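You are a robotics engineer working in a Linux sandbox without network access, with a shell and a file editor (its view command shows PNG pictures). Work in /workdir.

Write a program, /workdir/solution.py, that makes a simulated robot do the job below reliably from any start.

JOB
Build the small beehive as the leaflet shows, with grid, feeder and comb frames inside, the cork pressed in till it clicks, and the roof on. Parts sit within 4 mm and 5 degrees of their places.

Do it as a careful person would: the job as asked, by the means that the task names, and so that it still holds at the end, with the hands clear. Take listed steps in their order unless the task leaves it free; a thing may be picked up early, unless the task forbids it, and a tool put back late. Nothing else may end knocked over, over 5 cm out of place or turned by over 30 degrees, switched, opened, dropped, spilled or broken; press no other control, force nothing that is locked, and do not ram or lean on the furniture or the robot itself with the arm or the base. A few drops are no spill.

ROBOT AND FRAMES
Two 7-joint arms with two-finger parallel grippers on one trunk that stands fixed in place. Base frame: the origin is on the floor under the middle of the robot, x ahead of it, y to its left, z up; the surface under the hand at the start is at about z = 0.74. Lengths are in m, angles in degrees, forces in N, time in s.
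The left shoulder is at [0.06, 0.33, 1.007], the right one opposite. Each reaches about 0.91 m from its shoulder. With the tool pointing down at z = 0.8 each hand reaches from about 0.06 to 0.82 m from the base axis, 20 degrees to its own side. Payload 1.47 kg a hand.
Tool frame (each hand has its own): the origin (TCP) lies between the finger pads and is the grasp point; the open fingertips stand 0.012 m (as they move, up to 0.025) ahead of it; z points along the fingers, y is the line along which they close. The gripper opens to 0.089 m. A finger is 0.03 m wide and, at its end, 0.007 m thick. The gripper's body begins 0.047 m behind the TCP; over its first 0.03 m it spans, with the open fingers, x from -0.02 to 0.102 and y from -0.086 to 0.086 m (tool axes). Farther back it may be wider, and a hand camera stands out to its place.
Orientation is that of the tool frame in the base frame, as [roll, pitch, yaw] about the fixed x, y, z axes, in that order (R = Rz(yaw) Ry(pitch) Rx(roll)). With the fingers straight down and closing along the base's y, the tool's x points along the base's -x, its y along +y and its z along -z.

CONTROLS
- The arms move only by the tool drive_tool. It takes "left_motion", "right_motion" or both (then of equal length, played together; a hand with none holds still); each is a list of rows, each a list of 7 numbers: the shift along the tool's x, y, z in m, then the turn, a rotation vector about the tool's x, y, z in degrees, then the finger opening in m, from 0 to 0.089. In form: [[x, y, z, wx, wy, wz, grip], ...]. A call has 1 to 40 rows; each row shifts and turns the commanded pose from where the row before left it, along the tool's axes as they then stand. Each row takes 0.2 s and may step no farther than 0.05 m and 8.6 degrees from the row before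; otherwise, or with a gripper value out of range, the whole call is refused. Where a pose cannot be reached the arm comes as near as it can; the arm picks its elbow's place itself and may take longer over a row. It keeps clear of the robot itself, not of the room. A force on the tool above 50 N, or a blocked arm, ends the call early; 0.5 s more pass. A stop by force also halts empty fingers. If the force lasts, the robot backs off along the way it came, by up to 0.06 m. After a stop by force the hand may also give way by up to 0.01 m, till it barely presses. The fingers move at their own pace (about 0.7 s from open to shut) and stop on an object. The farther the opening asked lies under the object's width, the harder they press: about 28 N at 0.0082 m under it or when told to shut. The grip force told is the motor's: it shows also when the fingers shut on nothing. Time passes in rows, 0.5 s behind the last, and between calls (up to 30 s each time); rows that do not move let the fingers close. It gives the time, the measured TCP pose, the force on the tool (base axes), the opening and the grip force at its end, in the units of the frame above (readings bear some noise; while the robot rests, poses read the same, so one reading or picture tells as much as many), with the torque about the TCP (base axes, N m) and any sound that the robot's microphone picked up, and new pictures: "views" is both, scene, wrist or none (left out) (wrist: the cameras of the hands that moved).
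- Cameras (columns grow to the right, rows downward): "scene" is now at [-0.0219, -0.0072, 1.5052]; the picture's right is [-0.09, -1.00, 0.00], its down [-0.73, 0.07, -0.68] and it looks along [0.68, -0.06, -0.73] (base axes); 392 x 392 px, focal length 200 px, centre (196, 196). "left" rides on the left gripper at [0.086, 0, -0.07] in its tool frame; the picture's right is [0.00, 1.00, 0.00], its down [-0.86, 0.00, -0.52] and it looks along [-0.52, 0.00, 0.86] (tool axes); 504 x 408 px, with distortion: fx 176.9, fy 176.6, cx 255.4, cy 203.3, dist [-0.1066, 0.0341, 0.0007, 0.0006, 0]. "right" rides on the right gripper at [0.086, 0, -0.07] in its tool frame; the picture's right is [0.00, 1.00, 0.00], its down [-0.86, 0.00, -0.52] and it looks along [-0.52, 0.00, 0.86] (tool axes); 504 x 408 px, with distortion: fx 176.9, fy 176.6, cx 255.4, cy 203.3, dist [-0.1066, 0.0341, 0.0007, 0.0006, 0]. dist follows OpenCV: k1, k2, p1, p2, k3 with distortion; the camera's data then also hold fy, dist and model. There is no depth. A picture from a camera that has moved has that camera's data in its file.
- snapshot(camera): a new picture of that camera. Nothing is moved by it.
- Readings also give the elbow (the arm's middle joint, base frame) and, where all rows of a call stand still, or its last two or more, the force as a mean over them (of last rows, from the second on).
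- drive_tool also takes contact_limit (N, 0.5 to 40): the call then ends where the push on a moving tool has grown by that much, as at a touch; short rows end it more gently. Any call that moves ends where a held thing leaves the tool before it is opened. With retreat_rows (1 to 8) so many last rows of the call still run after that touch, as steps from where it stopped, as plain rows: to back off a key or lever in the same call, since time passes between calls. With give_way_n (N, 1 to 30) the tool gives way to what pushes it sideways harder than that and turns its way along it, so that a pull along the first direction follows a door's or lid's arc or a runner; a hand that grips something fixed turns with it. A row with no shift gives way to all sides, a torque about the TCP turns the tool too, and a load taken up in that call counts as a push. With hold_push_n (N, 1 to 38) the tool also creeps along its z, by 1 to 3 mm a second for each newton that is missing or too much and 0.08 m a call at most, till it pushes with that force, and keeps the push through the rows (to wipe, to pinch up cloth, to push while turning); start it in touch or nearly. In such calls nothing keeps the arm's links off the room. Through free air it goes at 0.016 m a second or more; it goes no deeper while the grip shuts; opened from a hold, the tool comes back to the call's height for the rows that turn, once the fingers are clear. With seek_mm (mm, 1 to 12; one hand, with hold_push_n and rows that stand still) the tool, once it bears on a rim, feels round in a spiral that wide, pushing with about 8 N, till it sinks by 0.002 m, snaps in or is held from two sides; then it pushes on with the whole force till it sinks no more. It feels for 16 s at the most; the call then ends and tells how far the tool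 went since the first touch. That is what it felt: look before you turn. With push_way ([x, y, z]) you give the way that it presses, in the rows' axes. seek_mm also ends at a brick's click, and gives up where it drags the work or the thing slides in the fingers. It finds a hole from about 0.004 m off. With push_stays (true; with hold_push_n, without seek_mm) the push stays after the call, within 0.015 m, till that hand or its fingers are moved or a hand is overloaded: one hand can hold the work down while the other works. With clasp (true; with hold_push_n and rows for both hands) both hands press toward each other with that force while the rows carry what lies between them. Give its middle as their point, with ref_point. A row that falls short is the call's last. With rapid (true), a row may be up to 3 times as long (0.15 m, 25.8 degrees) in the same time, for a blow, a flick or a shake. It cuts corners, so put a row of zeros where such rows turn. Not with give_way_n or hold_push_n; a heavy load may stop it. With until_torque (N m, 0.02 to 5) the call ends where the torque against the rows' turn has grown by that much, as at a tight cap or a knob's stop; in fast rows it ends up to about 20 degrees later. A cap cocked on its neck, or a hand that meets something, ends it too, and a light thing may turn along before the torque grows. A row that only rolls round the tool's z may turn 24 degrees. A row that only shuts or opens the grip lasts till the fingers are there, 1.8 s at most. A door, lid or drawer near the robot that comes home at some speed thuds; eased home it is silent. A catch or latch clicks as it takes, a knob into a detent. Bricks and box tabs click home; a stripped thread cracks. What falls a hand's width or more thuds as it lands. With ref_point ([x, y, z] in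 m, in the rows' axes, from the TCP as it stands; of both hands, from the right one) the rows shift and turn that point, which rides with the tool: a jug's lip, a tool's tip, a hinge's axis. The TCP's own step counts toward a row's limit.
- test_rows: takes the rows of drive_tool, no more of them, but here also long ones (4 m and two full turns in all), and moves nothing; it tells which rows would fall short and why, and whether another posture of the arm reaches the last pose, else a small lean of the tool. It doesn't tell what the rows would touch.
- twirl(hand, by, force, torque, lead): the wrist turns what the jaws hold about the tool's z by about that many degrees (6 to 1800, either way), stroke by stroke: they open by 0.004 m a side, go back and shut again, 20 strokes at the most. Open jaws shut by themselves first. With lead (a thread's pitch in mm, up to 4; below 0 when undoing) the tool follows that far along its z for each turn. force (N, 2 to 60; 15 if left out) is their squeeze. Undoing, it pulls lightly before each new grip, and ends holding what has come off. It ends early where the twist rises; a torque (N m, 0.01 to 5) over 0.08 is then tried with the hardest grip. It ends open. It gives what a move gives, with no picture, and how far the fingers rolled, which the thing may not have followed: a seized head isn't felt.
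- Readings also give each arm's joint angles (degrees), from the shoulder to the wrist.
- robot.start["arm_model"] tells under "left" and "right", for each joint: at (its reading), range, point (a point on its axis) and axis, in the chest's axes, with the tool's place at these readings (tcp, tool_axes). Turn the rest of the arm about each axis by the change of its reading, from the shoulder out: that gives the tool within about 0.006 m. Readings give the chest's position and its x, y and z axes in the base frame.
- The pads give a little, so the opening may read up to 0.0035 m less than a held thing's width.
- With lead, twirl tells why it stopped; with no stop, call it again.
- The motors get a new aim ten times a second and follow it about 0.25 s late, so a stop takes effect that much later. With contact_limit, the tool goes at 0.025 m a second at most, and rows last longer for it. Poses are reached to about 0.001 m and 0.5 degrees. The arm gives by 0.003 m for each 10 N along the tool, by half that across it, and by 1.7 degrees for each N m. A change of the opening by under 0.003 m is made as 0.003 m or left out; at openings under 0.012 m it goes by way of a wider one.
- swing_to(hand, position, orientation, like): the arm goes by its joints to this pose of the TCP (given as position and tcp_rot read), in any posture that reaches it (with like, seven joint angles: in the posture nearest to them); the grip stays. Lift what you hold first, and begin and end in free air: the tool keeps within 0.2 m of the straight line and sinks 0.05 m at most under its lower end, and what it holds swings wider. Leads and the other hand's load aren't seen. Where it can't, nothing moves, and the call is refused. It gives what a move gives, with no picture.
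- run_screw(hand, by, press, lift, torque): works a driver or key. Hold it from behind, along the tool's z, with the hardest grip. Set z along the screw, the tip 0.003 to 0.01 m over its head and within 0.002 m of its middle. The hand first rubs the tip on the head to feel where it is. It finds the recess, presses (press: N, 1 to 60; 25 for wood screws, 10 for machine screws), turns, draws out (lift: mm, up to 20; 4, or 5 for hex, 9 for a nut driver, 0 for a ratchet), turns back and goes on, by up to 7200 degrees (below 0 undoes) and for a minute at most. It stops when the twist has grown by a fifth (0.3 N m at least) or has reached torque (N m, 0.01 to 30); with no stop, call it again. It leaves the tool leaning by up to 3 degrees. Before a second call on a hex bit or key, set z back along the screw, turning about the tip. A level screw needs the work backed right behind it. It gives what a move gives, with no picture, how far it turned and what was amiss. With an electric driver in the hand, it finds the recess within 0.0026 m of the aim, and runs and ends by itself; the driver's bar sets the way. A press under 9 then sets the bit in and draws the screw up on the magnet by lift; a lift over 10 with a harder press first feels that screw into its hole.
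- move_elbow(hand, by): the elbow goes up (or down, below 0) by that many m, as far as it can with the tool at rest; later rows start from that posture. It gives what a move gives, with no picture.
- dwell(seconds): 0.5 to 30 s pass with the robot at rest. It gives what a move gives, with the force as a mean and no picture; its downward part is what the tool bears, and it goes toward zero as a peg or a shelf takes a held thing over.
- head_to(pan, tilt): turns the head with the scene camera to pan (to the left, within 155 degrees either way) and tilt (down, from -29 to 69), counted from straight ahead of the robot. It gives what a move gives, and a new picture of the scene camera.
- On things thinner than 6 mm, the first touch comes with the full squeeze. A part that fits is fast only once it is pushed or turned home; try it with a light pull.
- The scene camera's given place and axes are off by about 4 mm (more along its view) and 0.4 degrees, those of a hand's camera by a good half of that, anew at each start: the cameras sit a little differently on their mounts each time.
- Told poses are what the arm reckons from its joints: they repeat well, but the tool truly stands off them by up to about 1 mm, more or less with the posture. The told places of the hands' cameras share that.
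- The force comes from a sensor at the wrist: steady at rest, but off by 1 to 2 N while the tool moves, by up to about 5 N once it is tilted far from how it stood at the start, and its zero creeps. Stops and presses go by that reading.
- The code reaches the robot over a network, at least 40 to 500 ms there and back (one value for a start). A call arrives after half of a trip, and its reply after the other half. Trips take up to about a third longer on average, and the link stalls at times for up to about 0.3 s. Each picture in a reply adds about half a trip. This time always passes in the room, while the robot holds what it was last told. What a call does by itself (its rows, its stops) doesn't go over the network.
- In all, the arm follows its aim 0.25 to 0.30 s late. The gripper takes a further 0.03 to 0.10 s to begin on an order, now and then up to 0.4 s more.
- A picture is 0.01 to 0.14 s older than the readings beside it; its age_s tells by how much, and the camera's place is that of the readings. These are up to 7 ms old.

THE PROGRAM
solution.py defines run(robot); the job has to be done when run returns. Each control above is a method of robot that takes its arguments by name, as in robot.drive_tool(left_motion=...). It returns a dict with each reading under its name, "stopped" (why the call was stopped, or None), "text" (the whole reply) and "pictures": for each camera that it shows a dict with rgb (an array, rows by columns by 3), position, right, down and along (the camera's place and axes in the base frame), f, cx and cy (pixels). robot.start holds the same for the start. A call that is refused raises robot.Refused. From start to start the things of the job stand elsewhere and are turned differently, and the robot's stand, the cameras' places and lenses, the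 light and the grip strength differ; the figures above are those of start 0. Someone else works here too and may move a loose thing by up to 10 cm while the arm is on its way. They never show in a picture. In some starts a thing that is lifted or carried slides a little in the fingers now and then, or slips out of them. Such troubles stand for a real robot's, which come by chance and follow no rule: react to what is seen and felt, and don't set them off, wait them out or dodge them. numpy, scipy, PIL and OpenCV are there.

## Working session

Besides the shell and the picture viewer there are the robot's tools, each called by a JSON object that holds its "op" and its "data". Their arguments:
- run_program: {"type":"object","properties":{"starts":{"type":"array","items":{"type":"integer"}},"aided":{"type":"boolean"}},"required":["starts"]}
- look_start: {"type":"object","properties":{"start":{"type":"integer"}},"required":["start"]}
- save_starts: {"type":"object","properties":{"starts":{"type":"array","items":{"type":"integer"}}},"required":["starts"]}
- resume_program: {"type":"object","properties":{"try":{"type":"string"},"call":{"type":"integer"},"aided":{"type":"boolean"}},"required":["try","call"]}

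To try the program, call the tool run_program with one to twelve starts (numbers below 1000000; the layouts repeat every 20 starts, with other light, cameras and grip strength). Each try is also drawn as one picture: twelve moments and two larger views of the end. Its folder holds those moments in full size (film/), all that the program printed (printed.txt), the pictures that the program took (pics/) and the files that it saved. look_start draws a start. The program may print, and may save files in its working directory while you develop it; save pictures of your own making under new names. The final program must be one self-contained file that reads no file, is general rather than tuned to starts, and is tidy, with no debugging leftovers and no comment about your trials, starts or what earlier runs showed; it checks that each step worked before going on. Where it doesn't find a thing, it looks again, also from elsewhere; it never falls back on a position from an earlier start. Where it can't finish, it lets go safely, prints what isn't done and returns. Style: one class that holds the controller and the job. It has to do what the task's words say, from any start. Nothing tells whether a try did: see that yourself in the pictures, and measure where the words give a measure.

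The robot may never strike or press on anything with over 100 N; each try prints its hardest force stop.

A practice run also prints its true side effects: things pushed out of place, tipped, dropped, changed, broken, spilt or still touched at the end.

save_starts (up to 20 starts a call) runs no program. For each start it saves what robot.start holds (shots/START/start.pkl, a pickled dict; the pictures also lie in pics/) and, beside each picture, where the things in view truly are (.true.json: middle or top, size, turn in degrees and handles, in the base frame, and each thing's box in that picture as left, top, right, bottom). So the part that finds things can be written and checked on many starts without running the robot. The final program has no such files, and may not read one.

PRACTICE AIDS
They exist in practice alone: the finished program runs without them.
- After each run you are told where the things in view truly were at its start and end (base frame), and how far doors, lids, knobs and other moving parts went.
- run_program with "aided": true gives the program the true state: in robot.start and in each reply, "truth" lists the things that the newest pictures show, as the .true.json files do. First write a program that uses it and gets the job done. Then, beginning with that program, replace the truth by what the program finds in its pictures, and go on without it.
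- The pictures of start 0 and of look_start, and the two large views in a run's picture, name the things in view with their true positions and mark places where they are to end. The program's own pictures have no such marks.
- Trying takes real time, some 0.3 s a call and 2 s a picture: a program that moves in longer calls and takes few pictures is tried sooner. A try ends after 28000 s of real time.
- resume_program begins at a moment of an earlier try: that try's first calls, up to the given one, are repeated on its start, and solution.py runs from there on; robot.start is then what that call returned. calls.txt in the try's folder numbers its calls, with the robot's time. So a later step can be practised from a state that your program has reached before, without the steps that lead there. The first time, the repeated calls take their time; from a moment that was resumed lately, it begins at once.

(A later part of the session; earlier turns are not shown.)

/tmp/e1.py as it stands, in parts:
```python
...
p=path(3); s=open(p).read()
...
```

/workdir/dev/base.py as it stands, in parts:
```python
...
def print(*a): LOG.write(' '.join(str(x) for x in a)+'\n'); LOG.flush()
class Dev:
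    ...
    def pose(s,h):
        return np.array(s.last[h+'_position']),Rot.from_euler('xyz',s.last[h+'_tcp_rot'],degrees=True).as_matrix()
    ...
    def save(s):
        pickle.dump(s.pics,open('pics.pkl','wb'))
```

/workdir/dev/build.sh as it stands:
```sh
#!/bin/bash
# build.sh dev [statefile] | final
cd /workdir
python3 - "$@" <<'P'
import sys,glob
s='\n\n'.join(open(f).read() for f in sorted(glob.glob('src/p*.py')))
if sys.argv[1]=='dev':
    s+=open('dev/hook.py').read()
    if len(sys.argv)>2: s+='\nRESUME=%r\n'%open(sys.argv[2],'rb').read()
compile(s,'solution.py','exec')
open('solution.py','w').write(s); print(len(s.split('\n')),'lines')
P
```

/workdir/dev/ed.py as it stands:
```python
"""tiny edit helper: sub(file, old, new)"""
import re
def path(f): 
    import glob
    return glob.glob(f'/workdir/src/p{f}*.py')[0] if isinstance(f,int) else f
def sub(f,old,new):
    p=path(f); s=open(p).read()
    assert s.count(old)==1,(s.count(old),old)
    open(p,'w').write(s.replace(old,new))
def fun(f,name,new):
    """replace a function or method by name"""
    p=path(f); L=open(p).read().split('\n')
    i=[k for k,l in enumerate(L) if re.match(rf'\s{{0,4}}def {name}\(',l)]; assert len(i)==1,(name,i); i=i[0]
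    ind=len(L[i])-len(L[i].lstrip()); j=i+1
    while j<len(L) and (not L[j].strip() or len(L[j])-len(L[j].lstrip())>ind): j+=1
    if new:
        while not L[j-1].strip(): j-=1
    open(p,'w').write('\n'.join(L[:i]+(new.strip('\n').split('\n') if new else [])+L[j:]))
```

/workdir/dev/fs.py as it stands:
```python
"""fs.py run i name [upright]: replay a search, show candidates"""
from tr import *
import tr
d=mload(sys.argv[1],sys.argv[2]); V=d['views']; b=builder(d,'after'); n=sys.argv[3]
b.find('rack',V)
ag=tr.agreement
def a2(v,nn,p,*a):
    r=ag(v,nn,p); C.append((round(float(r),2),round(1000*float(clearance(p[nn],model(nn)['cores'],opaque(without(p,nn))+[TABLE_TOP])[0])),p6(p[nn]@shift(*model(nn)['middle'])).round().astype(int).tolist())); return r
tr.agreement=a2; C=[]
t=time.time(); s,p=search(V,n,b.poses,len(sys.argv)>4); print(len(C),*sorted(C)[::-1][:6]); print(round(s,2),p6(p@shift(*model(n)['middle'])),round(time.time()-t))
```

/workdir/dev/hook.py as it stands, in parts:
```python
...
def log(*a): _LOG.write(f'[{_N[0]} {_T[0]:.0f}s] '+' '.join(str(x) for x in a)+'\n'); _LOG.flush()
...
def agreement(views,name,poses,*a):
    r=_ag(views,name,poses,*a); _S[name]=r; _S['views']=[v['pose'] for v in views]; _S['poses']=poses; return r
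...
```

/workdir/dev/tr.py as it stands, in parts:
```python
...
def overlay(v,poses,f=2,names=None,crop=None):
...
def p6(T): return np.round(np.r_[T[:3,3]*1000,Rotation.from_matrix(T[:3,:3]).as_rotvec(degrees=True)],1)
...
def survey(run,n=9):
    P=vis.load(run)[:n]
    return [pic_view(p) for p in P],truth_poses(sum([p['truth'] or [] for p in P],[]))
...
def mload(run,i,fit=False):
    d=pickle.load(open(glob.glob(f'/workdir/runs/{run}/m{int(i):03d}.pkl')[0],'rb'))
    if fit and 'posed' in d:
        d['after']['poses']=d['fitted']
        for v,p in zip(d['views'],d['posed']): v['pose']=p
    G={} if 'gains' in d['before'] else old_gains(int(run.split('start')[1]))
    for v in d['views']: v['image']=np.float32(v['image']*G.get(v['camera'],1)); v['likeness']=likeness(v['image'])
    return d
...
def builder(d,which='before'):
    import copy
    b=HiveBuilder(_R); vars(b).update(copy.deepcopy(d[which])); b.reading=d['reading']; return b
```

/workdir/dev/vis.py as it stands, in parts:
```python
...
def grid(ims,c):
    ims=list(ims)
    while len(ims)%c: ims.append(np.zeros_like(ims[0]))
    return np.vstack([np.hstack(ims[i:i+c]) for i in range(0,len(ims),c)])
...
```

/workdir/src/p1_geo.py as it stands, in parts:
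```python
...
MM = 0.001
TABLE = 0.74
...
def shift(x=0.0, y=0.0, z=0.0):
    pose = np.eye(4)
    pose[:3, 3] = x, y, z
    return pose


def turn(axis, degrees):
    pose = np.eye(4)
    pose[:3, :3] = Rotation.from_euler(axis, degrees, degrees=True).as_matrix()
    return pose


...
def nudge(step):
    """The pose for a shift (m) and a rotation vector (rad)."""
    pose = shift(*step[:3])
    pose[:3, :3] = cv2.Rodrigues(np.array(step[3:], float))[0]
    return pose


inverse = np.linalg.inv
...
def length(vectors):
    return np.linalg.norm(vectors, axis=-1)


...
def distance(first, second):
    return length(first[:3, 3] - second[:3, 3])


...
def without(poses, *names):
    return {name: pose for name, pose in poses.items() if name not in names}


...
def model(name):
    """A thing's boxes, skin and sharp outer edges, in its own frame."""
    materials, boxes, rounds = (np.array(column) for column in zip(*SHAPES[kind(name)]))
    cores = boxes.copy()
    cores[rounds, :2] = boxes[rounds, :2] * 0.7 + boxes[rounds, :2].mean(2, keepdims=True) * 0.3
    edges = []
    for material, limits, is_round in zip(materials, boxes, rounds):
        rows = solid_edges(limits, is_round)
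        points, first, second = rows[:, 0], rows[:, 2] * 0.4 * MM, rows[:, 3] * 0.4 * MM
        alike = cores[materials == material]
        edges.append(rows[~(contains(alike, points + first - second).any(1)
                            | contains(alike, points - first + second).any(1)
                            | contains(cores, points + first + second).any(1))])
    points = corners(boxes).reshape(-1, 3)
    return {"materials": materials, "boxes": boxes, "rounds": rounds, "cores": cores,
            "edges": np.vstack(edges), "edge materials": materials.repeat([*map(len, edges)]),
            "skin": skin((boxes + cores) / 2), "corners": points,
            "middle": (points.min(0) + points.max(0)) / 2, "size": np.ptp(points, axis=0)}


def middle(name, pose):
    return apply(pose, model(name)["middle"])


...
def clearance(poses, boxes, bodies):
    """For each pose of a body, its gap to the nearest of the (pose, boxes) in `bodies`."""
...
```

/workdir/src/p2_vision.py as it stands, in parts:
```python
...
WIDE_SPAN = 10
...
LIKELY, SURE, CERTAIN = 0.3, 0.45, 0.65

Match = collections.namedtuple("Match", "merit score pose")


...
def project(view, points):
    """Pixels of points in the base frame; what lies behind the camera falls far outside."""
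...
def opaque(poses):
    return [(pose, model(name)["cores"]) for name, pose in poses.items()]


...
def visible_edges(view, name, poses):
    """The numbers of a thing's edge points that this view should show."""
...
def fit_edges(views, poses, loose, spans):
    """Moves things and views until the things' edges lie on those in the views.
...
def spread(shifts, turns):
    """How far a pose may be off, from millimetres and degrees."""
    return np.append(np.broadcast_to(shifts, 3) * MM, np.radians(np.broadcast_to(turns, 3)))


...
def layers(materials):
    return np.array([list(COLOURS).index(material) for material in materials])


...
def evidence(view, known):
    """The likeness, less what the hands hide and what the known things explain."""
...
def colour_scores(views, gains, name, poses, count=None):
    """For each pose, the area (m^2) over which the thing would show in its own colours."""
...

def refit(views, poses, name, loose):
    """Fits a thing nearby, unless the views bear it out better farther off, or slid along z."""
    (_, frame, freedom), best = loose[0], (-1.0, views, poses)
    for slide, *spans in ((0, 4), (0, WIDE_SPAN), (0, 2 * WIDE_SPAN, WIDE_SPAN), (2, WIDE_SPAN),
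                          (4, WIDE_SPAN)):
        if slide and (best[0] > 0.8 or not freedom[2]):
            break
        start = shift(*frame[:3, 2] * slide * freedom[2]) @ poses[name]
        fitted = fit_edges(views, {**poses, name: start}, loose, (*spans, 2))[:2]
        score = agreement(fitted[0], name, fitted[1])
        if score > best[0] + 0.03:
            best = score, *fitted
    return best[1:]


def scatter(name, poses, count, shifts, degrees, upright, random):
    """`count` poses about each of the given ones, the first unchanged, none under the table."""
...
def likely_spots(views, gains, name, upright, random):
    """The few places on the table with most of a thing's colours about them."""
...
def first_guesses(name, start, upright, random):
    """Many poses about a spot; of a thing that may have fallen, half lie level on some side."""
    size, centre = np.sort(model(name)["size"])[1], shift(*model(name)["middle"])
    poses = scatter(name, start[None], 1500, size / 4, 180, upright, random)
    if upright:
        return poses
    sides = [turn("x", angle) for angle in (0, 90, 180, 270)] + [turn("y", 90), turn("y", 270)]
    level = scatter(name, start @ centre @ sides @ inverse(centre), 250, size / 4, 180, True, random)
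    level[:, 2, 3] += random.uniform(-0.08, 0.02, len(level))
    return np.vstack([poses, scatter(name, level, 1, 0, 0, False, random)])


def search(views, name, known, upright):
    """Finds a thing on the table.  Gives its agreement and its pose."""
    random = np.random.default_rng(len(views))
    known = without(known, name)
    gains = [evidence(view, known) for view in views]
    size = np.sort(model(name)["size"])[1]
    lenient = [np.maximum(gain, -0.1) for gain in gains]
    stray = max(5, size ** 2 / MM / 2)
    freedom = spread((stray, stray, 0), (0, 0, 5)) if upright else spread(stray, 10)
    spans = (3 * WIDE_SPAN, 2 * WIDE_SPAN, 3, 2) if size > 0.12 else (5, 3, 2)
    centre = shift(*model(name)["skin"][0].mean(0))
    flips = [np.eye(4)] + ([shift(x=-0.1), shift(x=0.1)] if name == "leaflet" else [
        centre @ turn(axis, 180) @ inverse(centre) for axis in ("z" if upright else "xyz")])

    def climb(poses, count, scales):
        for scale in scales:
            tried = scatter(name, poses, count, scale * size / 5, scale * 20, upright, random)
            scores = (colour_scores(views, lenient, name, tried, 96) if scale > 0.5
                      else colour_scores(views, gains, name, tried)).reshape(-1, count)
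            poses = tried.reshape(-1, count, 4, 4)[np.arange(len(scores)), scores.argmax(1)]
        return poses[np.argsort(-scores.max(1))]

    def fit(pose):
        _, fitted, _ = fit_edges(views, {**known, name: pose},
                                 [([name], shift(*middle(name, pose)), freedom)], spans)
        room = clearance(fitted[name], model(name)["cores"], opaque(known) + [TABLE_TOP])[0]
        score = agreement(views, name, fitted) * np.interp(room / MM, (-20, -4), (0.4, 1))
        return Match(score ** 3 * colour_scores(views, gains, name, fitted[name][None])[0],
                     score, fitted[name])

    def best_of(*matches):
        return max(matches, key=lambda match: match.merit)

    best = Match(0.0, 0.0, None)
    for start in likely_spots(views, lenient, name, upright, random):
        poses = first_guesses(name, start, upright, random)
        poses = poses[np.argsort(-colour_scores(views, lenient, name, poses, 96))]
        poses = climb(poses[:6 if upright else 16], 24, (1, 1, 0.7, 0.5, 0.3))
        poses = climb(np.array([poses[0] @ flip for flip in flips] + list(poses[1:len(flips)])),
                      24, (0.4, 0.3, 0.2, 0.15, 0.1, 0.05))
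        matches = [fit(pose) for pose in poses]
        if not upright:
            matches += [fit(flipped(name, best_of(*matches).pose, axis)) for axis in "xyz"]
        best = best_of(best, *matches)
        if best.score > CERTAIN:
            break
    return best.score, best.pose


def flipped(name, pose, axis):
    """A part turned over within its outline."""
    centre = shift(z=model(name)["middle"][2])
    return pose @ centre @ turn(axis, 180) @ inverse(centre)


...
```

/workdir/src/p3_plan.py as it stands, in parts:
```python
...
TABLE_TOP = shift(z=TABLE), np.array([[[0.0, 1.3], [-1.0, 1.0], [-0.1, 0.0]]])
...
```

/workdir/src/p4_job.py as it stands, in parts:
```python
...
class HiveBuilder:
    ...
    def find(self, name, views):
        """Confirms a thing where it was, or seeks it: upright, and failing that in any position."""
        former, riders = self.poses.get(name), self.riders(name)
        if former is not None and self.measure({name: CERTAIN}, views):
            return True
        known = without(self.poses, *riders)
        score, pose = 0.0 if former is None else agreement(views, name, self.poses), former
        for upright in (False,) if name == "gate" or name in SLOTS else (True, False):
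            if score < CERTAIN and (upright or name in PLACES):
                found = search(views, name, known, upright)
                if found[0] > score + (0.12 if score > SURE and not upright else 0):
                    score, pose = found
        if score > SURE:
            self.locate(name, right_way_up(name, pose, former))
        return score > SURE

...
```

```bash
cd /workdir/dev; export OMP_NUM_THREADS=1 OPENBLAS_NUM_THREADS=1 PYTHONPATH=.:$PYTHONPATH; cp -r ../src src_bak5; python3 - <<'E'
from ed import *
sub(2,'''def refit(views, poses, name, loose):''','''def support(name, poses):
    """From 0 to 1, how well a thing rests on the others: neither sunk into them nor afloat."""
    room = clearance(poses[name], model(name)["cores"], opaque(without(poses, name)) + [TABLE_TOP])
    return np.interp(room[0] / MM, (-20, -4, 5, 20), (0.4, 1, 1, 0.4))


def refit(views, poses, name, loose):''')
sub(2,'''    def fit(pose):
        _, fitted, _ = fit_edges(views, {**known, name: pose},
                                 [([name], shift(*middle(name, pose)), freedom)], spans)
        room = clearance(fitted[name], model(name)["cores"], opaque(known) + [TABLE_TOP])[0]
        score = agreement(views, name, fitted) * np.interp(room / MM, (-20, -4), (0.4, 1))
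''','''    def fit(pose, *leaps):
        _, fitted, _ = fit_edges(views, {**known, name: pose},
                                 [([name], shift(*middle(name, pose)), freedom)], leaps + spans)
        score = agreement(views, name, fitted) * support(name, fitted)
''')
sub(2,'''        if best.score > CERTAIN:
            break
    return best.score, best.pose
''','''        if best.score > CERTAIN:
            break
    for _ in range(0 if upright else 40):
        if LIKELY / 2 < best.score < 0.75:
            nearby = scatter(name, best.pose[None], 2, size / 15, 14, False, random)[1]
            best = best_of(best, fit(nearby, 2 * WIDE_SPAN, WIDE_SPAN))
    return best.score, best.pose
''')
sub(4,'''        score, pose = 0.0 if former is None else agreement(views, name, self.poses), former
''','''        score, pose = 0.0, former
        if former is not None:
            score = agreement(views, name, self.poses) * support(name, known)
''')
E
for i in 1 4 11 14; do python3 fs.py 021_start6 $i "white wall 1" | tail -1; done; cd ..; for d in runs/01[5-9]* runs/02*; do grep -H -E 'find m' $d/log.txt | python3 -c "
import sys,re
for l in sys.stdin:
    m=re.search(r'runs/(\S+)/log.*find m(\d+) (.*) (True|False) ?(\(.*\))? ?(\S*)',l)
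    if m[4]=='False': print(m[1],m[2],m[3],'NOT FOUND'); continue
    q=[float(x) for x in m[5][1:-1].split()]
    if m[3] not in('gate','leaflet') and abs(q[3])+abs(q[4])>3: print(m[1],m[2],m[3],m[5],m[6])
"; done
```

```text
0.45 [504.5 -32.9 873.  104.3 -56.7 -22.3] 21
0.67 [503.8 -23.1 872.2 -34.8 -29.6 -82.4] 21
0.45 [503.1 -35.1 872.2  32.2  75.5 104.1] 20
0.48 [503.9 -32.3 873.3  22.5  71.4 107.4] 21
015_start2 11 rack NOT FOUND
015_start2 11 frame 1 (566.0 155.8 795.6 2.1 -1.5 -89.9) 0.57
015_start2 11 frame 2 NOT FOUND
015_start2 11 frame 3 NOT FOUND
015_start2 26 frame 1 (566.0 155.8 795.6 2.1 -1.5 -89.9) 0.56
015_start2 26 frame 2 NOT FOUND
015_start2 26 frame 3 (501.6 302.6 797.1 -3.0 -2.6 90.0) 0.52
015_start2 26 white wall 2 (631.3 287.2 799.5 -126.9 127.0 -0.1) 0.82
015_start2 27 frame 1 (566.0 155.8 795.6 2.1 -1.5 -89.9) 0.58
015_start2 27 frame 3 (501.6 302.6 797.1 -3.0 -2.6 90.0) 0.52
015_start2 27 white wall 2 (631.2 287.4 799.9 -126.9 126.6 0.0) 0.81
015_start2 28 frame 1 (562.7 155.2 796.9 -1.9 1.9 -90.3) 0.62
015_start2 28 frame 3 (501.6 302.6 797.1 -3.0 -2.6 90.0) 0.51
015_start2 28 white wall 2 (631.0 287.2 800.0 -126.9 126.7 -0.1) 0.82
015_start2 29 frame 1 (562.6 155.3 796.5 -1.8 1.9 -90.3) 0.63
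015_start2 29 frame 3 (501.6 302.6 797.1 -3.0 -2.6 90.0) 0.50
015_start2 29 white wall 2 (631.3 287.4 799.9 -126.8 126.5 -0.0) 0.83
015_start2 30 frame 1 (562.5 155.3 796.5 -1.9 2.0 -90.3) 0.64
015_start2 30 frame 3 (501.6 302.6 797.1 -3.0 -2.6 90.0) 0.49
015_start2 30 white wall 2 (631.0 287.2 800.1 -126.9 126.7 -0.1) 0.85
015_start2 31 frame 1 (562.6 155.3 796.5 -1.8 1.8 -90.3) 0.64
015_start2 31 frame 3 (501.6 302.6 797.1 -3.0 -2.6 90.0) 0.50
015_start2 31 white wall 2 (631.1 287.3 800.2 -126.9 126.6 -0.2) 0.82
019_start19 14 white wall 1 (473.8 -14.3 798.9 14.5 -10.0 -69.7) 0.85
019_start19 17 white wall 1 (436.0 -14.1 799.1 -11.1 -15.8 109.4) 0.88
019_start6 14 white wall 1 (551.8 3.5 758.7 70.0 68.2 68.6) 0.93
019_start6 15 white wall 1 (551.7 4.3 759.0 69.5 67.5 68.7) 0.94
019_start6 16 white wall 1 (551.8 4.2 759.2 69.6 67.6 68.5) 0.94
019_start6 17 white wall 1 (551.4 4.3 759.2 69.4 67.4 68.8) 0.93
020_start0 4 yellow wall (622.4 -35.3 799.1 -16.2 9.0 -58.6) 0.62
020_start0 7 yellow wall (623.7 -34.9 797.6 11.4 19.6 118.7) 0.80
020_start0 46 frame 1 NOT FOUND
020_start0 55 frame 1 (356.7 81.3 754.9 91.5 -45.9 -38.9) 0.80
020_start0 58 frame 1 (356.5 81.0 755.1 92.0 -45.9 -38.9) 0.78
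020_start0 58 frame 3 (708.3 133.5 798.1 -176.0 17.0 25.5) 0.71
020_start0 68 frame 1 (382.3 96.4 756.0 94.0 -44.6 -36.7) 0.77
020_start0 71 frame 1 (409.3 109.2 756.5 93.4 -40.4 -38.4) 0.57
020_start0 74 frame 1 NOT FOUND
020_start0 75 frame 1 NOT FOUND
020_start0 76 frame 1 NOT FOUND
020_start0 77 frame 1 NOT FOUND
020_start0 78 frame 1 NOT FOUND
020_start0 79 frame 1 NOT FOUND
020_start0 80 frame 1 NOT FOUND
020_start0 81 frame 1 NOT FOUND
020_start10 63 cork (566.4 -86.3 859.9 -3.1 -4.4 -161.3) 0.62
020_start11 69 cork (602.3 -38.8 861.3 7.5 0.6 24.4) 0.69
020_start11 75 cork NOT FOUND
020_start11 76 cork NOT FOUND
020_start11 77 cork NOT FOUND
020_start11 78 cork NOT FOUND
020_start11 88 cork (602.6 -41.1 857.1 -1.8 -5.4 -158.8) 0.77
020_start11 91 cork (602.6 -42.3 857.5 -2.8 -8.4 -158.8) 0.79
020_start2 9 rack NOT FOUND
020_start2 9 frame 1 (566.3 151.5 795.6 -2.4 -2.6 90.0) 0.53
020_start2 9 frame 2 (501.0 154.9 796.1 -3.0 -2.8 89.7) 0.59
020_start2 9 frame 3 NOT FOUND
020_start2 12 frame 1 (566.3 151.5 795.6 -2.4 -2.6 90.0) 0.53
020_start2 12 frame 2 (501.0 154.9 796.1 -3.0 -2.8 89.7) 0.56
020_start3 74 cork (516.2 -268.2 860.4 -6.8 -9.6 -88.0) 0.69
020_start3 79 cork (517.2 -267.8 858.7 -3.6 -3.5 -89.6) 0.77
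020_start5 4 blue wall NOT FOUND
020_start5 4 yellow wall (559.9 88.1 799.2 -102.8 -97.5 41.6) 0.58
020_start5 7 yellow wall (560.1 87.7 799.0 -35.8 36.5 -87.3) 0.92
020_start5 10 yellow wall (557.5 86.7 798.4 -39.8 43.6 -87.9) 0.91
020_start5 24 frame 1 (405.4 58.2 796.6 -4.5 5.0 -91.7) 0.71
020_start5 46 frame 1 (415.3 58.9 796.6 -4.7 5.1 -92.2) 0.71
020_start8 69 cork (573.9 -83.7 859.7 3.2 -1.1 104.7) 0.79
020_start8 75 cork (571.7 -82.9 857.9 6.1 -6.2 105.6) 0.82
020_start8 80 cork (572.1 -85.2 857.2 3.6 -4.0 105.1) 0.80
020_start8 86 cork (566.3 -70.2 843.3 -1.5 1.7 102.4) 0.75
020_start8 87 cork (566.2 -70.3 843.1 -1.4 1.7 102.3) 0.78
020_start9 67 cork (514.8 -116.3 859.4 -12.4 3.4 22.0) 0.83
020_start9 72 cork (514.2 -112.9 854.3 -2.7 1.4 22.9) 0.76
020_start9 79 cork (381.3 -265.4 753.5 -14.1 7.3 36.2) 0.70
021_start6 1 white wall 1 (500.9 -1.8 1028.0 -17.5 -13.9 -88.8) 0.46
021_start6 4 white wall 1 (499.1 -2.6 1027.9 -17.2 -15.1 -87.8) 0.49
021_start6 11 white wall 1 (499.1 -2.6 1027.9 -17.2 -15.1 -87.8) 0.46
021_start6 14 white wall 1 (504.7 -38.1 871.4 41.6 -34.2 84.7) 0.88
```

```bash
cd /workdir/dev; export OMP_NUM_THREADS=1 OPENBLAS_NUM_THREADS=1 PYTHONPATH=.:$PYTHONPATH; cat > sb.py <<'E'
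"""search benchmark: sb.py [case numbers]"""
from tr import *
from multiprocessing import Pool
CASES=[l.strip().split(None,2) for l in open('/workdir/dev/cases.txt') if l.strip()]
def one(k):
    r,i,n=CASES[k]; d=mload(r,i); V=d['views']; b=builder(d,'after')
    t=time.process_time(); s,p=search(V,n,b.poses,False)
    return f"{k} {r} {i} {n}: {s:.2f} {p6(p@shift(*model(n)['middle'])).round().astype(int).tolist() if p is not None else ''} {time.process_time()-t:.0f}s"
if __name__=='__main__':
    with Pool(2) as P:
        for x in P.imap(one,[int(a) for a in sys.argv[1:]] or range(len(CASES))): print(x,flush=True)
E
cat > cases.txt <<'E'
021_start6 1 white wall 1
021_start6 4 white wall 1
021_start6 11 white wall 1
021_start6 14 white wall 1
019_start19 14 white wall 1
019_start19 17 white wall 1
019_start6 14 white wall 1
020_start0 4 yellow wall
020_start0 7 yellow wall
020_start0 46 frame 1
020_start0 55 frame 1
020_start0 68 frame 1
020_start0 71 frame 1
020_start0 58 frame 3
020_start5 4 yellow wall
020_start5 7 yellow wall
020_start11 75 cork
020_start9 79 cork
E
python3 - <<'E'
from ed import *
sub(2,'''        matches = [fit(pose) for pose in poses]
        if not upright:
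            matches += [fit(flipped(name, best_of(*matches).pose, axis)) for axis in "xyz"]
        best = best_of(best, *matches)
        if best.score > CERTAIN:
            break
    for _ in range(0 if upright else 40):
        if LIKELY / 2 < best.score < 0.75:
            nearby = scatter(name, best.pose[None], 2, size / 15, 14, False, random)[1]
            best = best_of(best, fit(nearby, 2 * WIDE_SPAN, WIDE_SPAN))
    return best.score, best.pose
''','''        match = best_of(*map(fit, poses))
        for _ in range(0 if upright else 3):
            former = match
            if match.score > LIKELY / 2:
                match = best_of(match, *(fit(match.pose @ other, *leaps) for other in lookalikes(name)))
            if match.score > 0.8 or match.score < former.score + 0.03:
                break
        best = best_of(best, match)
        if best.score > CERTAIN:
            break
    return best.score, best.pose


def lookalikes(name):
    """The turns that leave a part's outline much as it is."""
    thin, _, long = ("xyz"[axis] for axis in np.argsort(model(name)["size"]))
    centre = shift(z=model(name)["middle"][2])
    return [centre @ turn(thin + long, angles) @ inverse(centre)
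            for angles in itertools.product((0, 90, 180, 270), (0, 180))]
''')
sub(2,'''    centre = shift(*model(name)["skin"][0].mean(0))
''','''    leaps = () if size > 0.12 else (2 * WIDE_SPAN, WIDE_SPAN)
    centre = shift(*model(name)["skin"][0].mean(0))
''')
E
time python3 sb.py
```

```text
0 021_start6 1 white wall 1: 0.43 [503, -38, 870, 101, -53, -28] 24s
1 021_start6 4 white wall 1: 0.89 [505, -38, 871, -96, -98, -40] 19s
2 021_start6 11 white wall 1: 0.45 [503, -36, 873, 100, -54, -30] 17s
3 021_start6 14 white wall 1: 0.45 [501, -35, 870, -65, 21, -53] 18s
4 019_start19 14 white wall 1: 0.86 [474, -14, 799, 98, 139, 20] 5s
5 019_start19 17 white wall 1: 0.88 [436, -14, 799, 97, 139, 20] 5s
6 019_start6 14 white wall 1: 0.93 [552, 4, 759, -70, -68, 68] 4s
7 020_start0 4 yellow wall: 0.79 [624, -34, 798, 10, 19, 120] 10s
8 020_start0 7 yellow wall: 0.81 [624, -35, 798, 11, 20, 119] 7s
9 020_start0 46 frame 1: 0.66 [461, 171, 796, 0, 0, 81] 6s
10 020_start0 55 frame 1: 0.84 [357, 81, 755, 91, -46, -39] 6s
11 020_start0 68 frame 1: 0.72 [383, 97, 756, 94, -45, -37] 6s
12 020_start0 71 frame 1: 0.66 [416, 116, 756, 90, -38, -39] 6s
13 020_start0 58 frame 3: 0.74 [708, 134, 798, -176, 17, 26] 6s
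14 020_start5 4 yellow wall: 0.81 [560, 88, 799, -36, 36, -88] 7s
15 020_start5 7 yellow wall: 0.82 [560, 88, 799, -36, 37, -87] 6s
16 020_start11 75 cork: 0.36 [341, 160, 754, 91, 40, 121] 21s
17 020_start9 79 cork: 0.76 [381, -266, 753, 0, -1, 13] 6s
real	1m38.760s
user	3m4.305s
sys	0m1.192s
```

```bash
cd /workdir/dev; export OMP_NUM_THREADS=1 OPENBLAS_NUM_THREADS=1 PYTHONPATH=.:$PYTHONPATH; cat > zp.py <<'E'
"""zp.py run i name half 'x y z rx ry rz'...: overlays of given poses"""
from tr import *
ims=[]; n=sys.argv[3]; h=int(sys.argv[4]); f=max(1,110//h)
d=mload(sys.argv[1],sys.argv[2]); P=d['after']['poses']; V=d['views']
G=[evidence(v,without(P,n)) for v in V]
for a in sys.argv[5:]:
    q=np.array(a.replace(',',' ').split(),float)
    P[n]=nudge([*q[:3]*MM,*np.radians(q[3:])])@shift(*-model(n)['middle'])
    print(agreement(V,n,P),support(n,P),colour_scores(V,G,n,P[n][None]),colour_scores(V,[np.maximum(g,-.1) for g in G],n,P[n][None]),P[n][:3,1].round(2))
    if a is sys.argv[5]: S=sorted(range(len(V)),key=lambda k:-len(visible_edges(V[k],n,P))/distance(V[k]['pose'],P[n]))[:6]
    for ev in (0,1)[:1+(a is sys.argv[5])]:
      for k in S:
        v=dict(V[k]); u=project(v,middle(n,P[n])[None])[0]
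        v['image']=255*(np.clip(v['image'],0,255)/255)**0.7 if not ev else np.repeat(np.float32(G[k][layers(model(n)['materials'])[0]])[...,None]*120+128,3,2)
        im=overlay(v,P,f,[n]); im=im if v['camera']=='scene' else im[::-1,::-1]
        im=cv2.getRectSubPix(np.ascontiguousarray(im),(2*h*f,2*h*f),tuple(((u*f).round()+.5).tolist()))
        ims.append(im if v['camera']=='scene' else im[::-1,::-1])
vis.save('a',vis.grid(ims,6))
E
python3 zp.py 021_start6 1 "white wall 1" 110 "504.7 -38.1 871.4 41.6 -34.2 84.7" "503, -38, 870, 101, -53, -28"
```

```text
0.875 1.0 [0.03469246] [0.03544678] [-1.   -0.04  0.07]
0.4251101321585903 1.0 [0.03189738] [0.03499843] [-0.36 -0.16  0.92]
```

View /workdir/view/a.png

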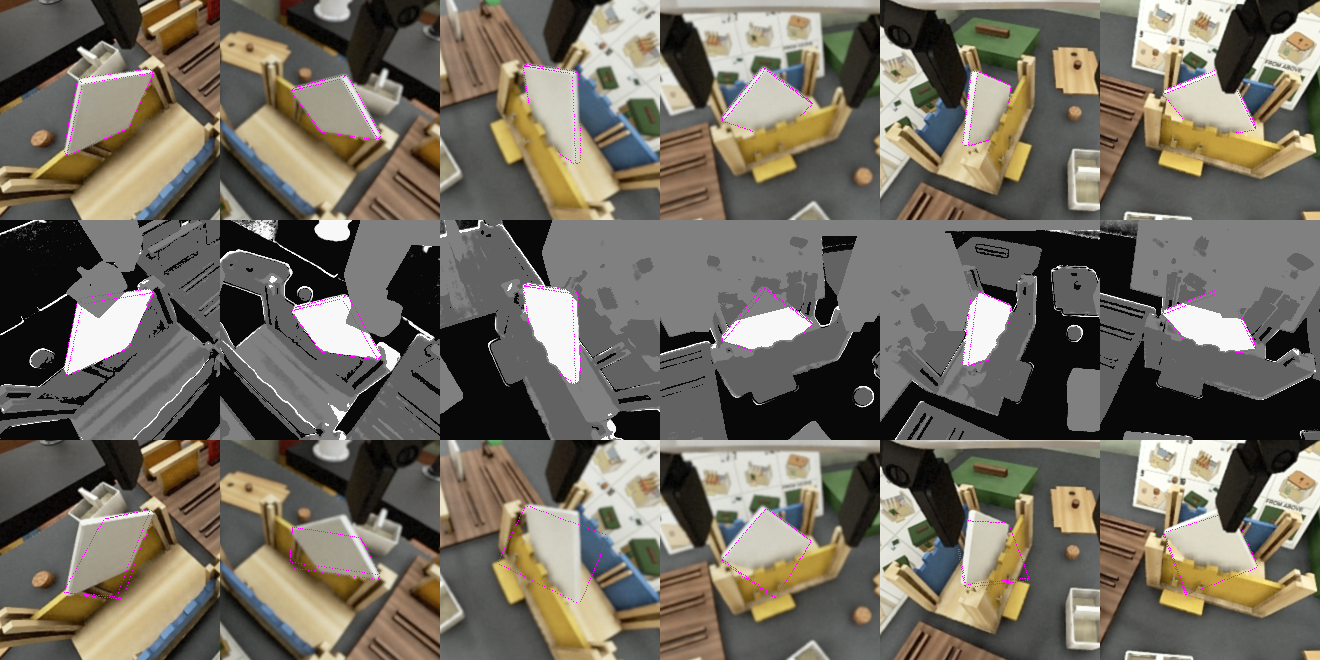

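```bash
cd /workdir/dev; export OMP_NUM_THREADS=1 OPENBLAS_NUM_THREADS=1 PYTHONPATH=.:$PYTHONPATH; python3 - <<'E'
from ed import *
fun(2,'search','''
def search(views, name, known, upright):
    """Finds a thing on the table.  Gives its agreement and its pose."""
    random = np.random.default_rng()
    known = without(known, name)
    gains = [evidence(view, known) for view in views]
    size = np.sort(model(name)["size"])[1]
    lenient = [np.maximum(gain, -0.1) for gain in gains]
    stray = max(5, size ** 2 / MM / 2)
    freedom = spread((stray, stray, 0), (0, 0, 5)) if upright else spread(stray, 10)
    spans = (3 * WIDE_SPAN, 2 * WIDE_SPAN, 3, 2) if size > 0.12 else (5, 3, 2)
    centre = shift(*model(name)["skin"][0].mean(0))
    if name == "leaflet":
        variants = np.array([shift(x=x) for x in (0, -0.1, 0.1)])
    else:
        variants = centre @ [turn("z", yaw) @ side for side in SIDES[:1 if upright else 6]
                             for yaw in range(0, 360, 180 if upright else 90)] @ inverse(centre)

    def climb(poses, scales, count=24):
        for scale in scales:
            tried = scatter(name, poses, count, scale * size / 5, scale * 20, upright, random)
            scores = (colour_scores(views, lenient, name, tried, 96) if scale > 0.6
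                      else colour_scores(views, gains, name, tried)).reshape(-1, count)
            poses = tried.reshape(-1, count, 4, 4)[np.arange(len(scores)), scores.argmax(1)]
        return poses[np.argsort(-scores.max(1))]

    def fit(pose, *leaps):
        _, fitted, _ = fit_edges(views, {**known, name: pose},
                                 [([name], shift(*middle(name, pose)), freedom)], leaps + spans)
        score = agreement(views, name, fitted) * support(name, fitted)
        return Match(score ** 3 * colour_scores(views, gains, name, fitted[name][None])[0],
                     score, fitted[name])

    def best_of(*matches):
        return max(matches, key=lambda match: match.merit)

    best = Match(0.0, 0.0, None)
    for start in likely_spots(views, lenient, name, upright, random):
        poses = first_guesses(name, start, upright, random)
        poses = poses[np.argsort(-colour_scores(views, lenient, name, poses, 96))]
        poses = climb(poses[:6 if upright else 16], (1, 1, 0.7, 0.5, 0.3))
        poses = climb(np.vstack([poses[0] @ variants, poses[1:3]]), (0.6, 0.6, 0.4))
        match = best_of(*map(fit, climb(poses[:7], (0.3, 0.2, 0.15, 0.1, 0.05))))
        if not upright and match.score > LIKELY:
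            match = best_of(match, *(fit(match.pose @ other, WIDE_SPAN) for other in lookalikes(name)))
        best = best_of(best, match)
        if best.score > CERTAIN:
            break
    return best.score, best.pose
''')
sub(2,'''    sides = [turn("x", angle) for angle in (0, 90, 180, 270)] + [turn("y", 90), turn("y", 270)]
    level = scatter(name, start @ centre @ sides @''','''    level = scatter(name, start @ centre @ SIDES @''')
sub(2,'''
Match = coll''','''SIDES = [turn("x", angle) for angle in (0, 90, 180, 270)] + [turn("y", 90), turn("y", 270)]

Match = coll''')
E
time python3 sb.py
```

```text
0 021_start6 1 white wall 1: 0.88 [505, -38, 871, -97, -97, -40] 9s
1 021_start6 4 white wall 1: 0.89 [505, -38, 871, -96, -98, -40] 5s
2 021_start6 11 white wall 1: 0.85 [504, -38, 872, -97, -97, -40] 19s
3 021_start6 14 white wall 1: 0.88 [505, -38, 871, -96, -98, -40] 5s
4 019_start19 14 white wall 1: 0.86 [474, -14, 799, -136, 95, -14] 5s
5 019_start19 17 white wall 1: 0.88 [436, -14, 799, 97, 139, 20] 5s
6 019_start6 14 white wall 1: 0.92 [552, 4, 759, -70, -69, 68] 4s
7 020_start0 4 yellow wall: 0.79 [624, -34, 798, 10, 19, 120] 6s
8 020_start0 7 yellow wall: 0.81 [624, -35, 798, 11, 20, 119] 7s
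9 020_start0 46 frame 1: 0.66 [461, 171, 796, 0, 0, 81] 6s
10 020_start0 55 frame 1: 0.84 [357, 81, 755, 91, -46, -39] 6s
11 020_start0 68 frame 1: 0.72 [383, 97, 756, 94, -45, -37] 7s
12 020_start0 71 frame 1: 0.65 [416, 116, 756, 90, -39, -39] 6s
13 020_start0 58 frame 3: 0.74 [708, 134, 798, -176, 17, 26] 6s
14 020_start5 4 yellow wall: 0.81 [560, 88, 799, -36, 36, -88] 6s
15 020_start5 7 yellow wall: 0.82 [560, 88, 799, -36, 37, -87] 7s
16 020_start11 75 cork: 0.38 [342, 154, 749, 117, 16, 122] 14s
17 020_start9 79 cork: 0.76 [381, -266, 753, 0, -1, -8] 6s
real	1m11.705s
user	2m14.336s
sys	0m1.418s
```

```bash
cd /workdir/dev; export OMP_NUM_THREADS=1 OPENBLAS_NUM_THREADS=1 PYTHONPATH=.:$PYTHONPATH; python3 - <<'E'
from ed import *
sub(2,'''    random = np.random.default_rng()
''','''    random = np.random.default_rng(int(views[0]["image"].sum()))
''')
E
cat > sv.py <<'E'
"""sv.py runs..: replay the survey offline"""
from tr import *
import tr,re
from multiprocessing import Pool
def one(r):
    d=mload(r,1); b=builder(d); V=d['views']; g=b.gains
    tr.white_balance=lambda v:1; b.view=lambda c:None; b.look_round=lambda l:V
    t=time.process_time(); b.survey()
    L=open(f'/workdir/runs/{r}/log.txt').read(); out=[]
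    for n in ('hive','rack','leaflet','roof','cover','feeder','cork','gate','frame 1','frame 3'):
        m=re.search(rf'find m1 {n} True \(([^)]*)\)',L)
        e=f"/{length(np.array(m[1].split()[:3],float)-1000*middle(n,b.poses[n])):.0f}" if m and n in b.poses else ''
        out.append(f"{n[:3]} {agreement(V,n,b.poses):.2f}{e}" if n in b.poses else n+' MISSING')
    return f"{r}: "+' '.join(out)+f' {time.process_time()-t:.0f}s'
if __name__=='__main__':
    with Pool(2) as P:
        for x in P.imap(one,[a.split('/')[-1] for a in sys.argv[1:]]): print(x,flush=True)
E
time python3 sv.py ../runs/020_*
```

```text
multiprocessing.pool.RemoteTraceback: 
"""
Traceback (most recent call last):
  File "/workdir/dev/sv.py", line 8, in one
    t=time.process_time(); b.survey()
                           ~~~~~~~~^^
  File "/workdir/src/p4_job.py", line 271, in survey
    raise Setback("the hive floor or the rack is not to be seen")
tr.Setback: the hive floor or the rack is not to be seen
"""

The above exception was the direct cause of the following exception:

Traceback (most recent call last):
  File "/workdir/dev/sv.py", line 17, in <module>
    for x in P.imap(one,[a.split('/')[-1] for a in sys.argv[1:]]): print(x,flush=True)
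             ~~~~~~^^^^^^^^^^^^^^^^^^^^^^^^^^^^^^^^^^^^^^^^^^^^^^
tr.Setback: the hive floor or the rack is not to be seen

real	1m36.760s
user	3m8.082s
sys	0m3.465s
```

```bash
cd /workdir/dev; export OMP_NUM_THREADS=1 OPENBLAS_NUM_THREADS=1 PYTHONPATH=.:$PYTHONPATH; grep 'find m1 ' ../runs/020_start0/log.txt; python3 - <<'E'
from tr import *
d=mload('020_start0',1); V=d['views']; print(len(V),list(d['before']['poses']))
for n in ('hive','panels'):
    s,p=search(V,n,{},True); print(n,s,p6(p))
E
```

```text
[32 62s]  find m1 hive True (588.9 -113.1 809.0 0.0 0.0 74.8) 0.61
[32 62s]  find m1 panels True (573.3 225.9 821.0 -0.0 -0.0 -99.7) 0.67
[32 62s]  find m1 leaflet True (828.0 -144.3 873.7 -23.7 23.2 -86.6) 0.98
[32 62s]  find m1 roof True (612.2 -436.3 774.5 0.0 0.0 94.6) 0.81
[32 62s]  find m1 cover True (399.5 -442.8 752.0 -0.0 -0.0 -91.9) 0.87
[32 62s]  find m1 feeder True (391.1 -118.2 781.9 0.0 0.0 3.5) 0.82
[32 62s]  find m1 cork True (409.5 -239.5 752.0 -0.0 -0.0 -177.9) 0.76
[32 62s]  find m1 gate True (731.2 335.7 754.3 40.9 -34.8 -77.1) 0.80
11 []
hive 0.6132869487150713 [ 574.3 -109.1  740.     0.     0.    74.8]
panels 0.21314302705917335 [535.9 230.6 740.   -0.   -0.  -99.3]
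```

```bash
cd /workdir/dev; export OMP_NUM_THREADS=1 OPENBLAS_NUM_THREADS=1 PYTHONPATH=.:$PYTHONPATH; python3 - <<'E'
from ed import *
sub(2,'''    return np.interp(room[0] / MM, (''','''    return np.interp(min(*room, poses[name][2, 3] - TABLE) / MM, (''')
E
time python3 sv.py ../runs/020_*
```

```text
020_start0: hiv 0.90/0 rac 0.71 lea 0.98/0 roo 0.80/0 cov 0.90/1 fee 0.82/0 cor 0.76/0 gat 0.80/0 fra 0.69 fra 0.73 54s
020_start10: hiv 0.86/2 rac 0.65 lea 0.98/0 roo 0.72/0 cov 0.91/1 fee 0.80/0 cor 0.85/0 gat 0.83/0 fra 0.70 fra 0.62 32s
020_start11: hiv 0.88/1 rac 0.72 lea 0.96/0 roo 0.79/0 cov 0.87/0 fee 0.84/0 cor 0.81/0 gat 0.69/0 fra 0.70 fra 0.70 31s
020_start2: hiv 0.84/2 rac 0.67 lea 0.98/0 roo 0.78/0 cov 0.90/0 fee 0.80/0 cor 0.76/1 gat 0.91/0 fra 0.65 fra 0.62 51s
020_start3: hiv 0.89/1 rac 0.71 lea 0.92/0 roo 0.85/1 cov 0.89/1 fee 0.85/0 cor 0.73/1 gat 0.89/0 fra 0.67 fra 0.70 30s
020_start4: hiv 0.90/1 rac 0.69 lea 0.99/0 roo 0.84/0 cov 0.92/0 fee 0.85/0 cor 0.59/0 gat 0.90/0 fra 0.64 fra 0.63 46s
020_start5: hiv 0.90/0 rac 0.75 lea 0.98/0 roo 0.83/0 cov 0.91/0 fee 0.83/0 cor 0.79/0 gat 0.85/0 fra 0.76 fra 0.71 31s
020_start7: hiv 0.88/2 rac 0.73 lea 0.96/0 roo 0.82/1 cov 0.90/1 fee 0.84/0 cor 0.75/1 gat 0.78/0 fra 0.78 fra 0.77 35s
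020_start8: hiv 0.90/1 rac 0.77 lea 0.98/0 roo 0.86/0 cov 0.91/0 fee 0.90/0 cor 0.89/0 gat 0.88/0 fra 0.74 fra 0.70 30s
020_start9: hiv 0.89/1 rac 0.71 lea 0.94/0 roo 0.81/0 cov 0.89/0 fee 0.77/0 cor 0.83/0 gat 0.76/0 fra 0.74 fra 0.73 32s
real	3m24.398s
user	6m7.127s
sys	0m8.516s
```

```bash
cd /workdir; dev/build.sh dev
```

```text
1848 lines
```

{"op": "run_program", "data": {"starts": [1,6,12,13,14], "aided": true}}

```text
start 1: the program ran to its end; ended at 1095 s after 577 calls; force stops 0; side effects: none; picture: runs/022_start1/film.png
truly, at the start (base frame, m): hive floor middle [0.528, -0.107, 0.807], turned -106.0 degrees; yellow hive wall middle [0.568, 0.174, 0.8], turned -91.0 degrees; blue hive wall middle [0.631, 0.172, 0.8], turned -91.0 degrees; white hive wall middle [0.501, 0.289, 0.8], turned -91.0 degrees; white hive wall middle [0.498, 0.141, 0.8], turned -91.0 degrees; red queen grid middle [0.436, 0.291, 0.799], turned -91.0 degrees; comb frame middle [0.432, 0.143, 0.796], turned -91.0 degrees; comb frame middle [0.37, 0.292, 0.796], turned -91.0 degrees; comb frame middle [0.366, 0.144, 0.796], turned -91.0 degrees; green entrance gate middle [0.425, 0.415, 0.754], turned -149.0 degrees; bee feeder middle [0.336, -0.045, 0.782], turned 177.0 degrees; inner cover middle [0.416, -0.376, 0.753], turned -89.0 degrees; hive roof middle [0.649, -0.445, 0.775], turned -179.0 degrees; cork middle [0.308, -0.226, 0.752], turned -160.0 degrees; panel board middle [0.5, 0.215, 0.771], turned -91.0 degrees
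truly, at the end (base frame, m): hive floor middle [0.528, -0.107, 0.807], turned -106.0 degrees; yellow hive wall middle [0.482, -0.093, 0.8], turned -106.0 degrees; white hive wall middle [0.572, -0.013, 0.8], turned 164.0 degrees; white hive wall middle [0.515, -0.209, 0.8], turned -16.0 degrees; green entrance gate middle [0.478, -0.05, 0.788], turned -106.0 degrees; hive roof middle [0.544, -0.11, 0.87], turned -107.0 degrees
Setback: the fingers have missed the cork.
The hive is built.

start 6: the program ran to its end; ended at 1013 s after 537 calls; force stops 0; side effects: none; picture: runs/022_start6/film.png
truly, at the start (base frame, m): hive floor middle [0.539, -0.063, 0.807], turned -88.0 degrees; yellow hive wall middle [0.523, 0.192, 0.8], turned -91.0 degrees; blue hive wall middle [0.586, 0.191, 0.8], turned -91.0 degrees; white hive wall middle [0.455, 0.306, 0.8], turned -91.0 degrees; white hive wall middle [0.454, 0.158, 0.8], turned -91.0 degrees; red queen grid middle [0.389, 0.307, 0.799], turned -91.0 degrees; comb frame middle [0.388, 0.159, 0.796], turned -91.0 degrees; comb frame middle [0.323, 0.308, 0.796], turned -91.0 degrees; comb frame middle [0.322, 0.16, 0.796], turned -91.0 degrees; green entrance gate middle [0.608, 0.437, 0.745], turned -167.0 degrees; bee feeder middle [0.333, -0.021, 0.782], turned 15.0 degrees; inner cover middle [0.414, -0.36, 0.753], turned -71.0 degrees; hive roof middle [0.687, -0.375, 0.775], turned 178.0 degrees; cork middle [0.385, -0.178, 0.752], turned -20.0 degrees; panel board middle [0.454, 0.232, 0.771], turned -91.0 degrees; leaflet middle [0.778, -0.041, 0.873], turned -90.0 degrees
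truly, at the end (base frame, m): hive floor middle [0.539, -0.063, 0.807], turned -88.0 degrees; yellow hive wall middle [0.491, -0.066, 0.8], turned -88.0 degrees; white hive wall middle [0.551, 0.039, 0.8], turned 2.0 degrees; white hive wall middle [0.559, -0.165, 0.8], turned -178.0 degrees; green entrance gate middle [0.474, -0.027, 0.788], turned -88.0 degrees; hive roof middle [0.555, -0.063, 0.87], turned 93.0 degrees
Setback: the white wall 1 has left the fingers.
The hive is built.

start 12: the program ran to its end; ended at 1247 s after 578 calls; force stops 0; side effects: none; picture: runs/022_start12/film.png
truly, at the start (base frame, m): hive floor middle [0.639, -0.125, 0.807], turned 162.0 degrees; yellow hive wall middle [0.653, 0.219, 0.8], turned -80.0 degrees; blue hive wall middle [0.716, 0.23, 0.8], turned -80.0 degrees; white hive wall middle [0.565, 0.318, 0.8], turned -80.0 degrees; white hive wall middle [0.592, 0.173, 0.8], turned -80.0 degrees; red queen grid middle [0.5, 0.306, 0.799], turned -80.0 degrees; comb frame middle [0.527, 0.161, 0.796], turned -80.0 degrees; comb frame middle [0.435, 0.294, 0.796], turned -80.0 degrees; comb frame middle [0.462, 0.149, 0.796], turned -80.0 degrees; green entrance gate middle [0.653, 0.436, 0.745], turned 74.0 degrees; bee feeder middle [0.444, -0.027, 0.782], turned 16.0 degrees; inner cover middle [0.446, -0.424, 0.753], turned -87.0 degrees; hive roof middle [0.681, -0.462, 0.775], turned 171.0 degrees; cork middle [0.431, -0.181, 0.752], turned 28.0 degrees; panel board middle [0.578, 0.246, 0.771], turned -80.0 degrees
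truly, at the end (base frame, m): hive floor middle [0.603, -0.124, 0.807], turned 164.0 degrees; yellow hive wall middle [0.616, -0.078, 0.8], turned 164.0 degrees; blue hive wall middle [0.583, -0.196, 0.8], turned 164.0 degrees; white hive wall middle [0.501, -0.11, 0.8], turned -106.0 degrees; green entrance gate middle [0.659, -0.074, 0.788], turned 164.0 degrees; hive roof middle [0.599, -0.139, 0.87], turned 163.0 degrees
Setback: the gate has left the fingers.
The hive is built.

start 13: the program ran to its end; ended at 1084 s after 551 calls; force stops 0; side effects: none; picture: runs/022_start13/film.png
truly, at the start (base frame, m): hive floor middle [0.6, -0.1, 0.807], turned -90.0 degrees; yellow hive wall middle [0.669, 0.219, 0.8], turned -82.0 degrees; blue hive wall middle [0.732, 0.228, 0.8], turned -82.0 degrees; white hive wall middle [0.585, 0.322, 0.8], turned -82.0 degrees; white hive wall middle [0.605, 0.176, 0.8], turned -82.0 degrees; red queen grid middle [0.519, 0.313, 0.799], turned -82.0 degrees; comb frame middle [0.54, 0.167, 0.796], turned -82.0 degrees; comb frame middle [0.454, 0.304, 0.796], turned -82.0 degrees; comb frame middle [0.474, 0.158, 0.796], turned -82.0 degrees; green entrance gate middle [0.676, 0.421, 0.75], turned 104.0 degrees; bee feeder middle [0.432, -0.148, 0.782], turned 2.0 degrees; inner cover middle [0.447, -0.419, 0.753], turned -97.0 degrees; hive roof middle [0.664, -0.448, 0.775], turned -83.0 degrees; cork middle [0.764, -0.199, 0.752], turned 58.0 degrees
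truly, at the end (base frame, m): hive floor middle [0.601, -0.1, 0.807], turned -90.0 degrees; yellow hive wall middle [0.552, -0.1, 0.8], turned -90.0 degrees; white hive wall middle [0.617, 0.002, 0.8], turned 0.0 degrees; green entrance gate middle [0.537, -0.06, 0.788], turned -90.0 degrees; hive roof middle [0.616, -0.101, 0.87], turned 90.0 degrees
Setback: the cover has left the fingers.
The hive is built.

start 14: the program ran to its end; ended at 1093 s after 531 calls; force stops 0; side effects: none; picture: runs/022_start14/film.png
truly, at the start (base frame, m): hive floor middle [0.643, -0.125, 0.807], turned -97.0 degrees; yellow hive wall middle [0.634, 0.16, 0.8], turned -90.0 degrees; blue hive wall middle [0.698, 0.16, 0.8], turned -90.0 degrees; white hive wall middle [0.565, 0.274, 0.8], turned -90.0 degrees; white hive wall middle [0.565, 0.126, 0.8], turned -90.0 degrees; red queen grid middle [0.499, 0.274, 0.799], turned -90.0 degrees; comb frame middle [0.499, 0.126, 0.796], turned -90.0 degrees; comb frame middle [0.433, 0.274, 0.796], turned -90.0 degrees; comb frame middle [0.433, 0.126, 0.796], turned -90.0 degrees; green entrance gate middle [0.526, 0.4, 0.745], turned 7.0 degrees; bee feeder middle [0.407, -0.188, 0.782], turned 67.0 degrees; inner cover middle [0.457, -0.389, 0.753], turned -102.0 degrees; hive roof middle [0.656, -0.402, 0.775], turned -91.0 degrees; cork middle [0.497, -0.09, 0.752], turned -148.0 degrees; panel board middle [0.565, 0.2, 0.771], turned -90.0 degrees
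truly, at the end (base frame, m): hive floor middle [0.643, -0.125, 0.807], turned -97.0 degrees; yellow hive wall middle [0.595, -0.118, 0.8], turned -97.0 degrees; white hive wall middle [0.671, -0.026, 0.8], turned 173.0 degrees; green entrance gate middle [0.584, -0.076, 0.788], turned -97.0 degrees; hive roof middle [0.658, -0.128, 0.87], turned -98.0 degrees
Setback: the fingers have missed the cover.
The hive is built.
```

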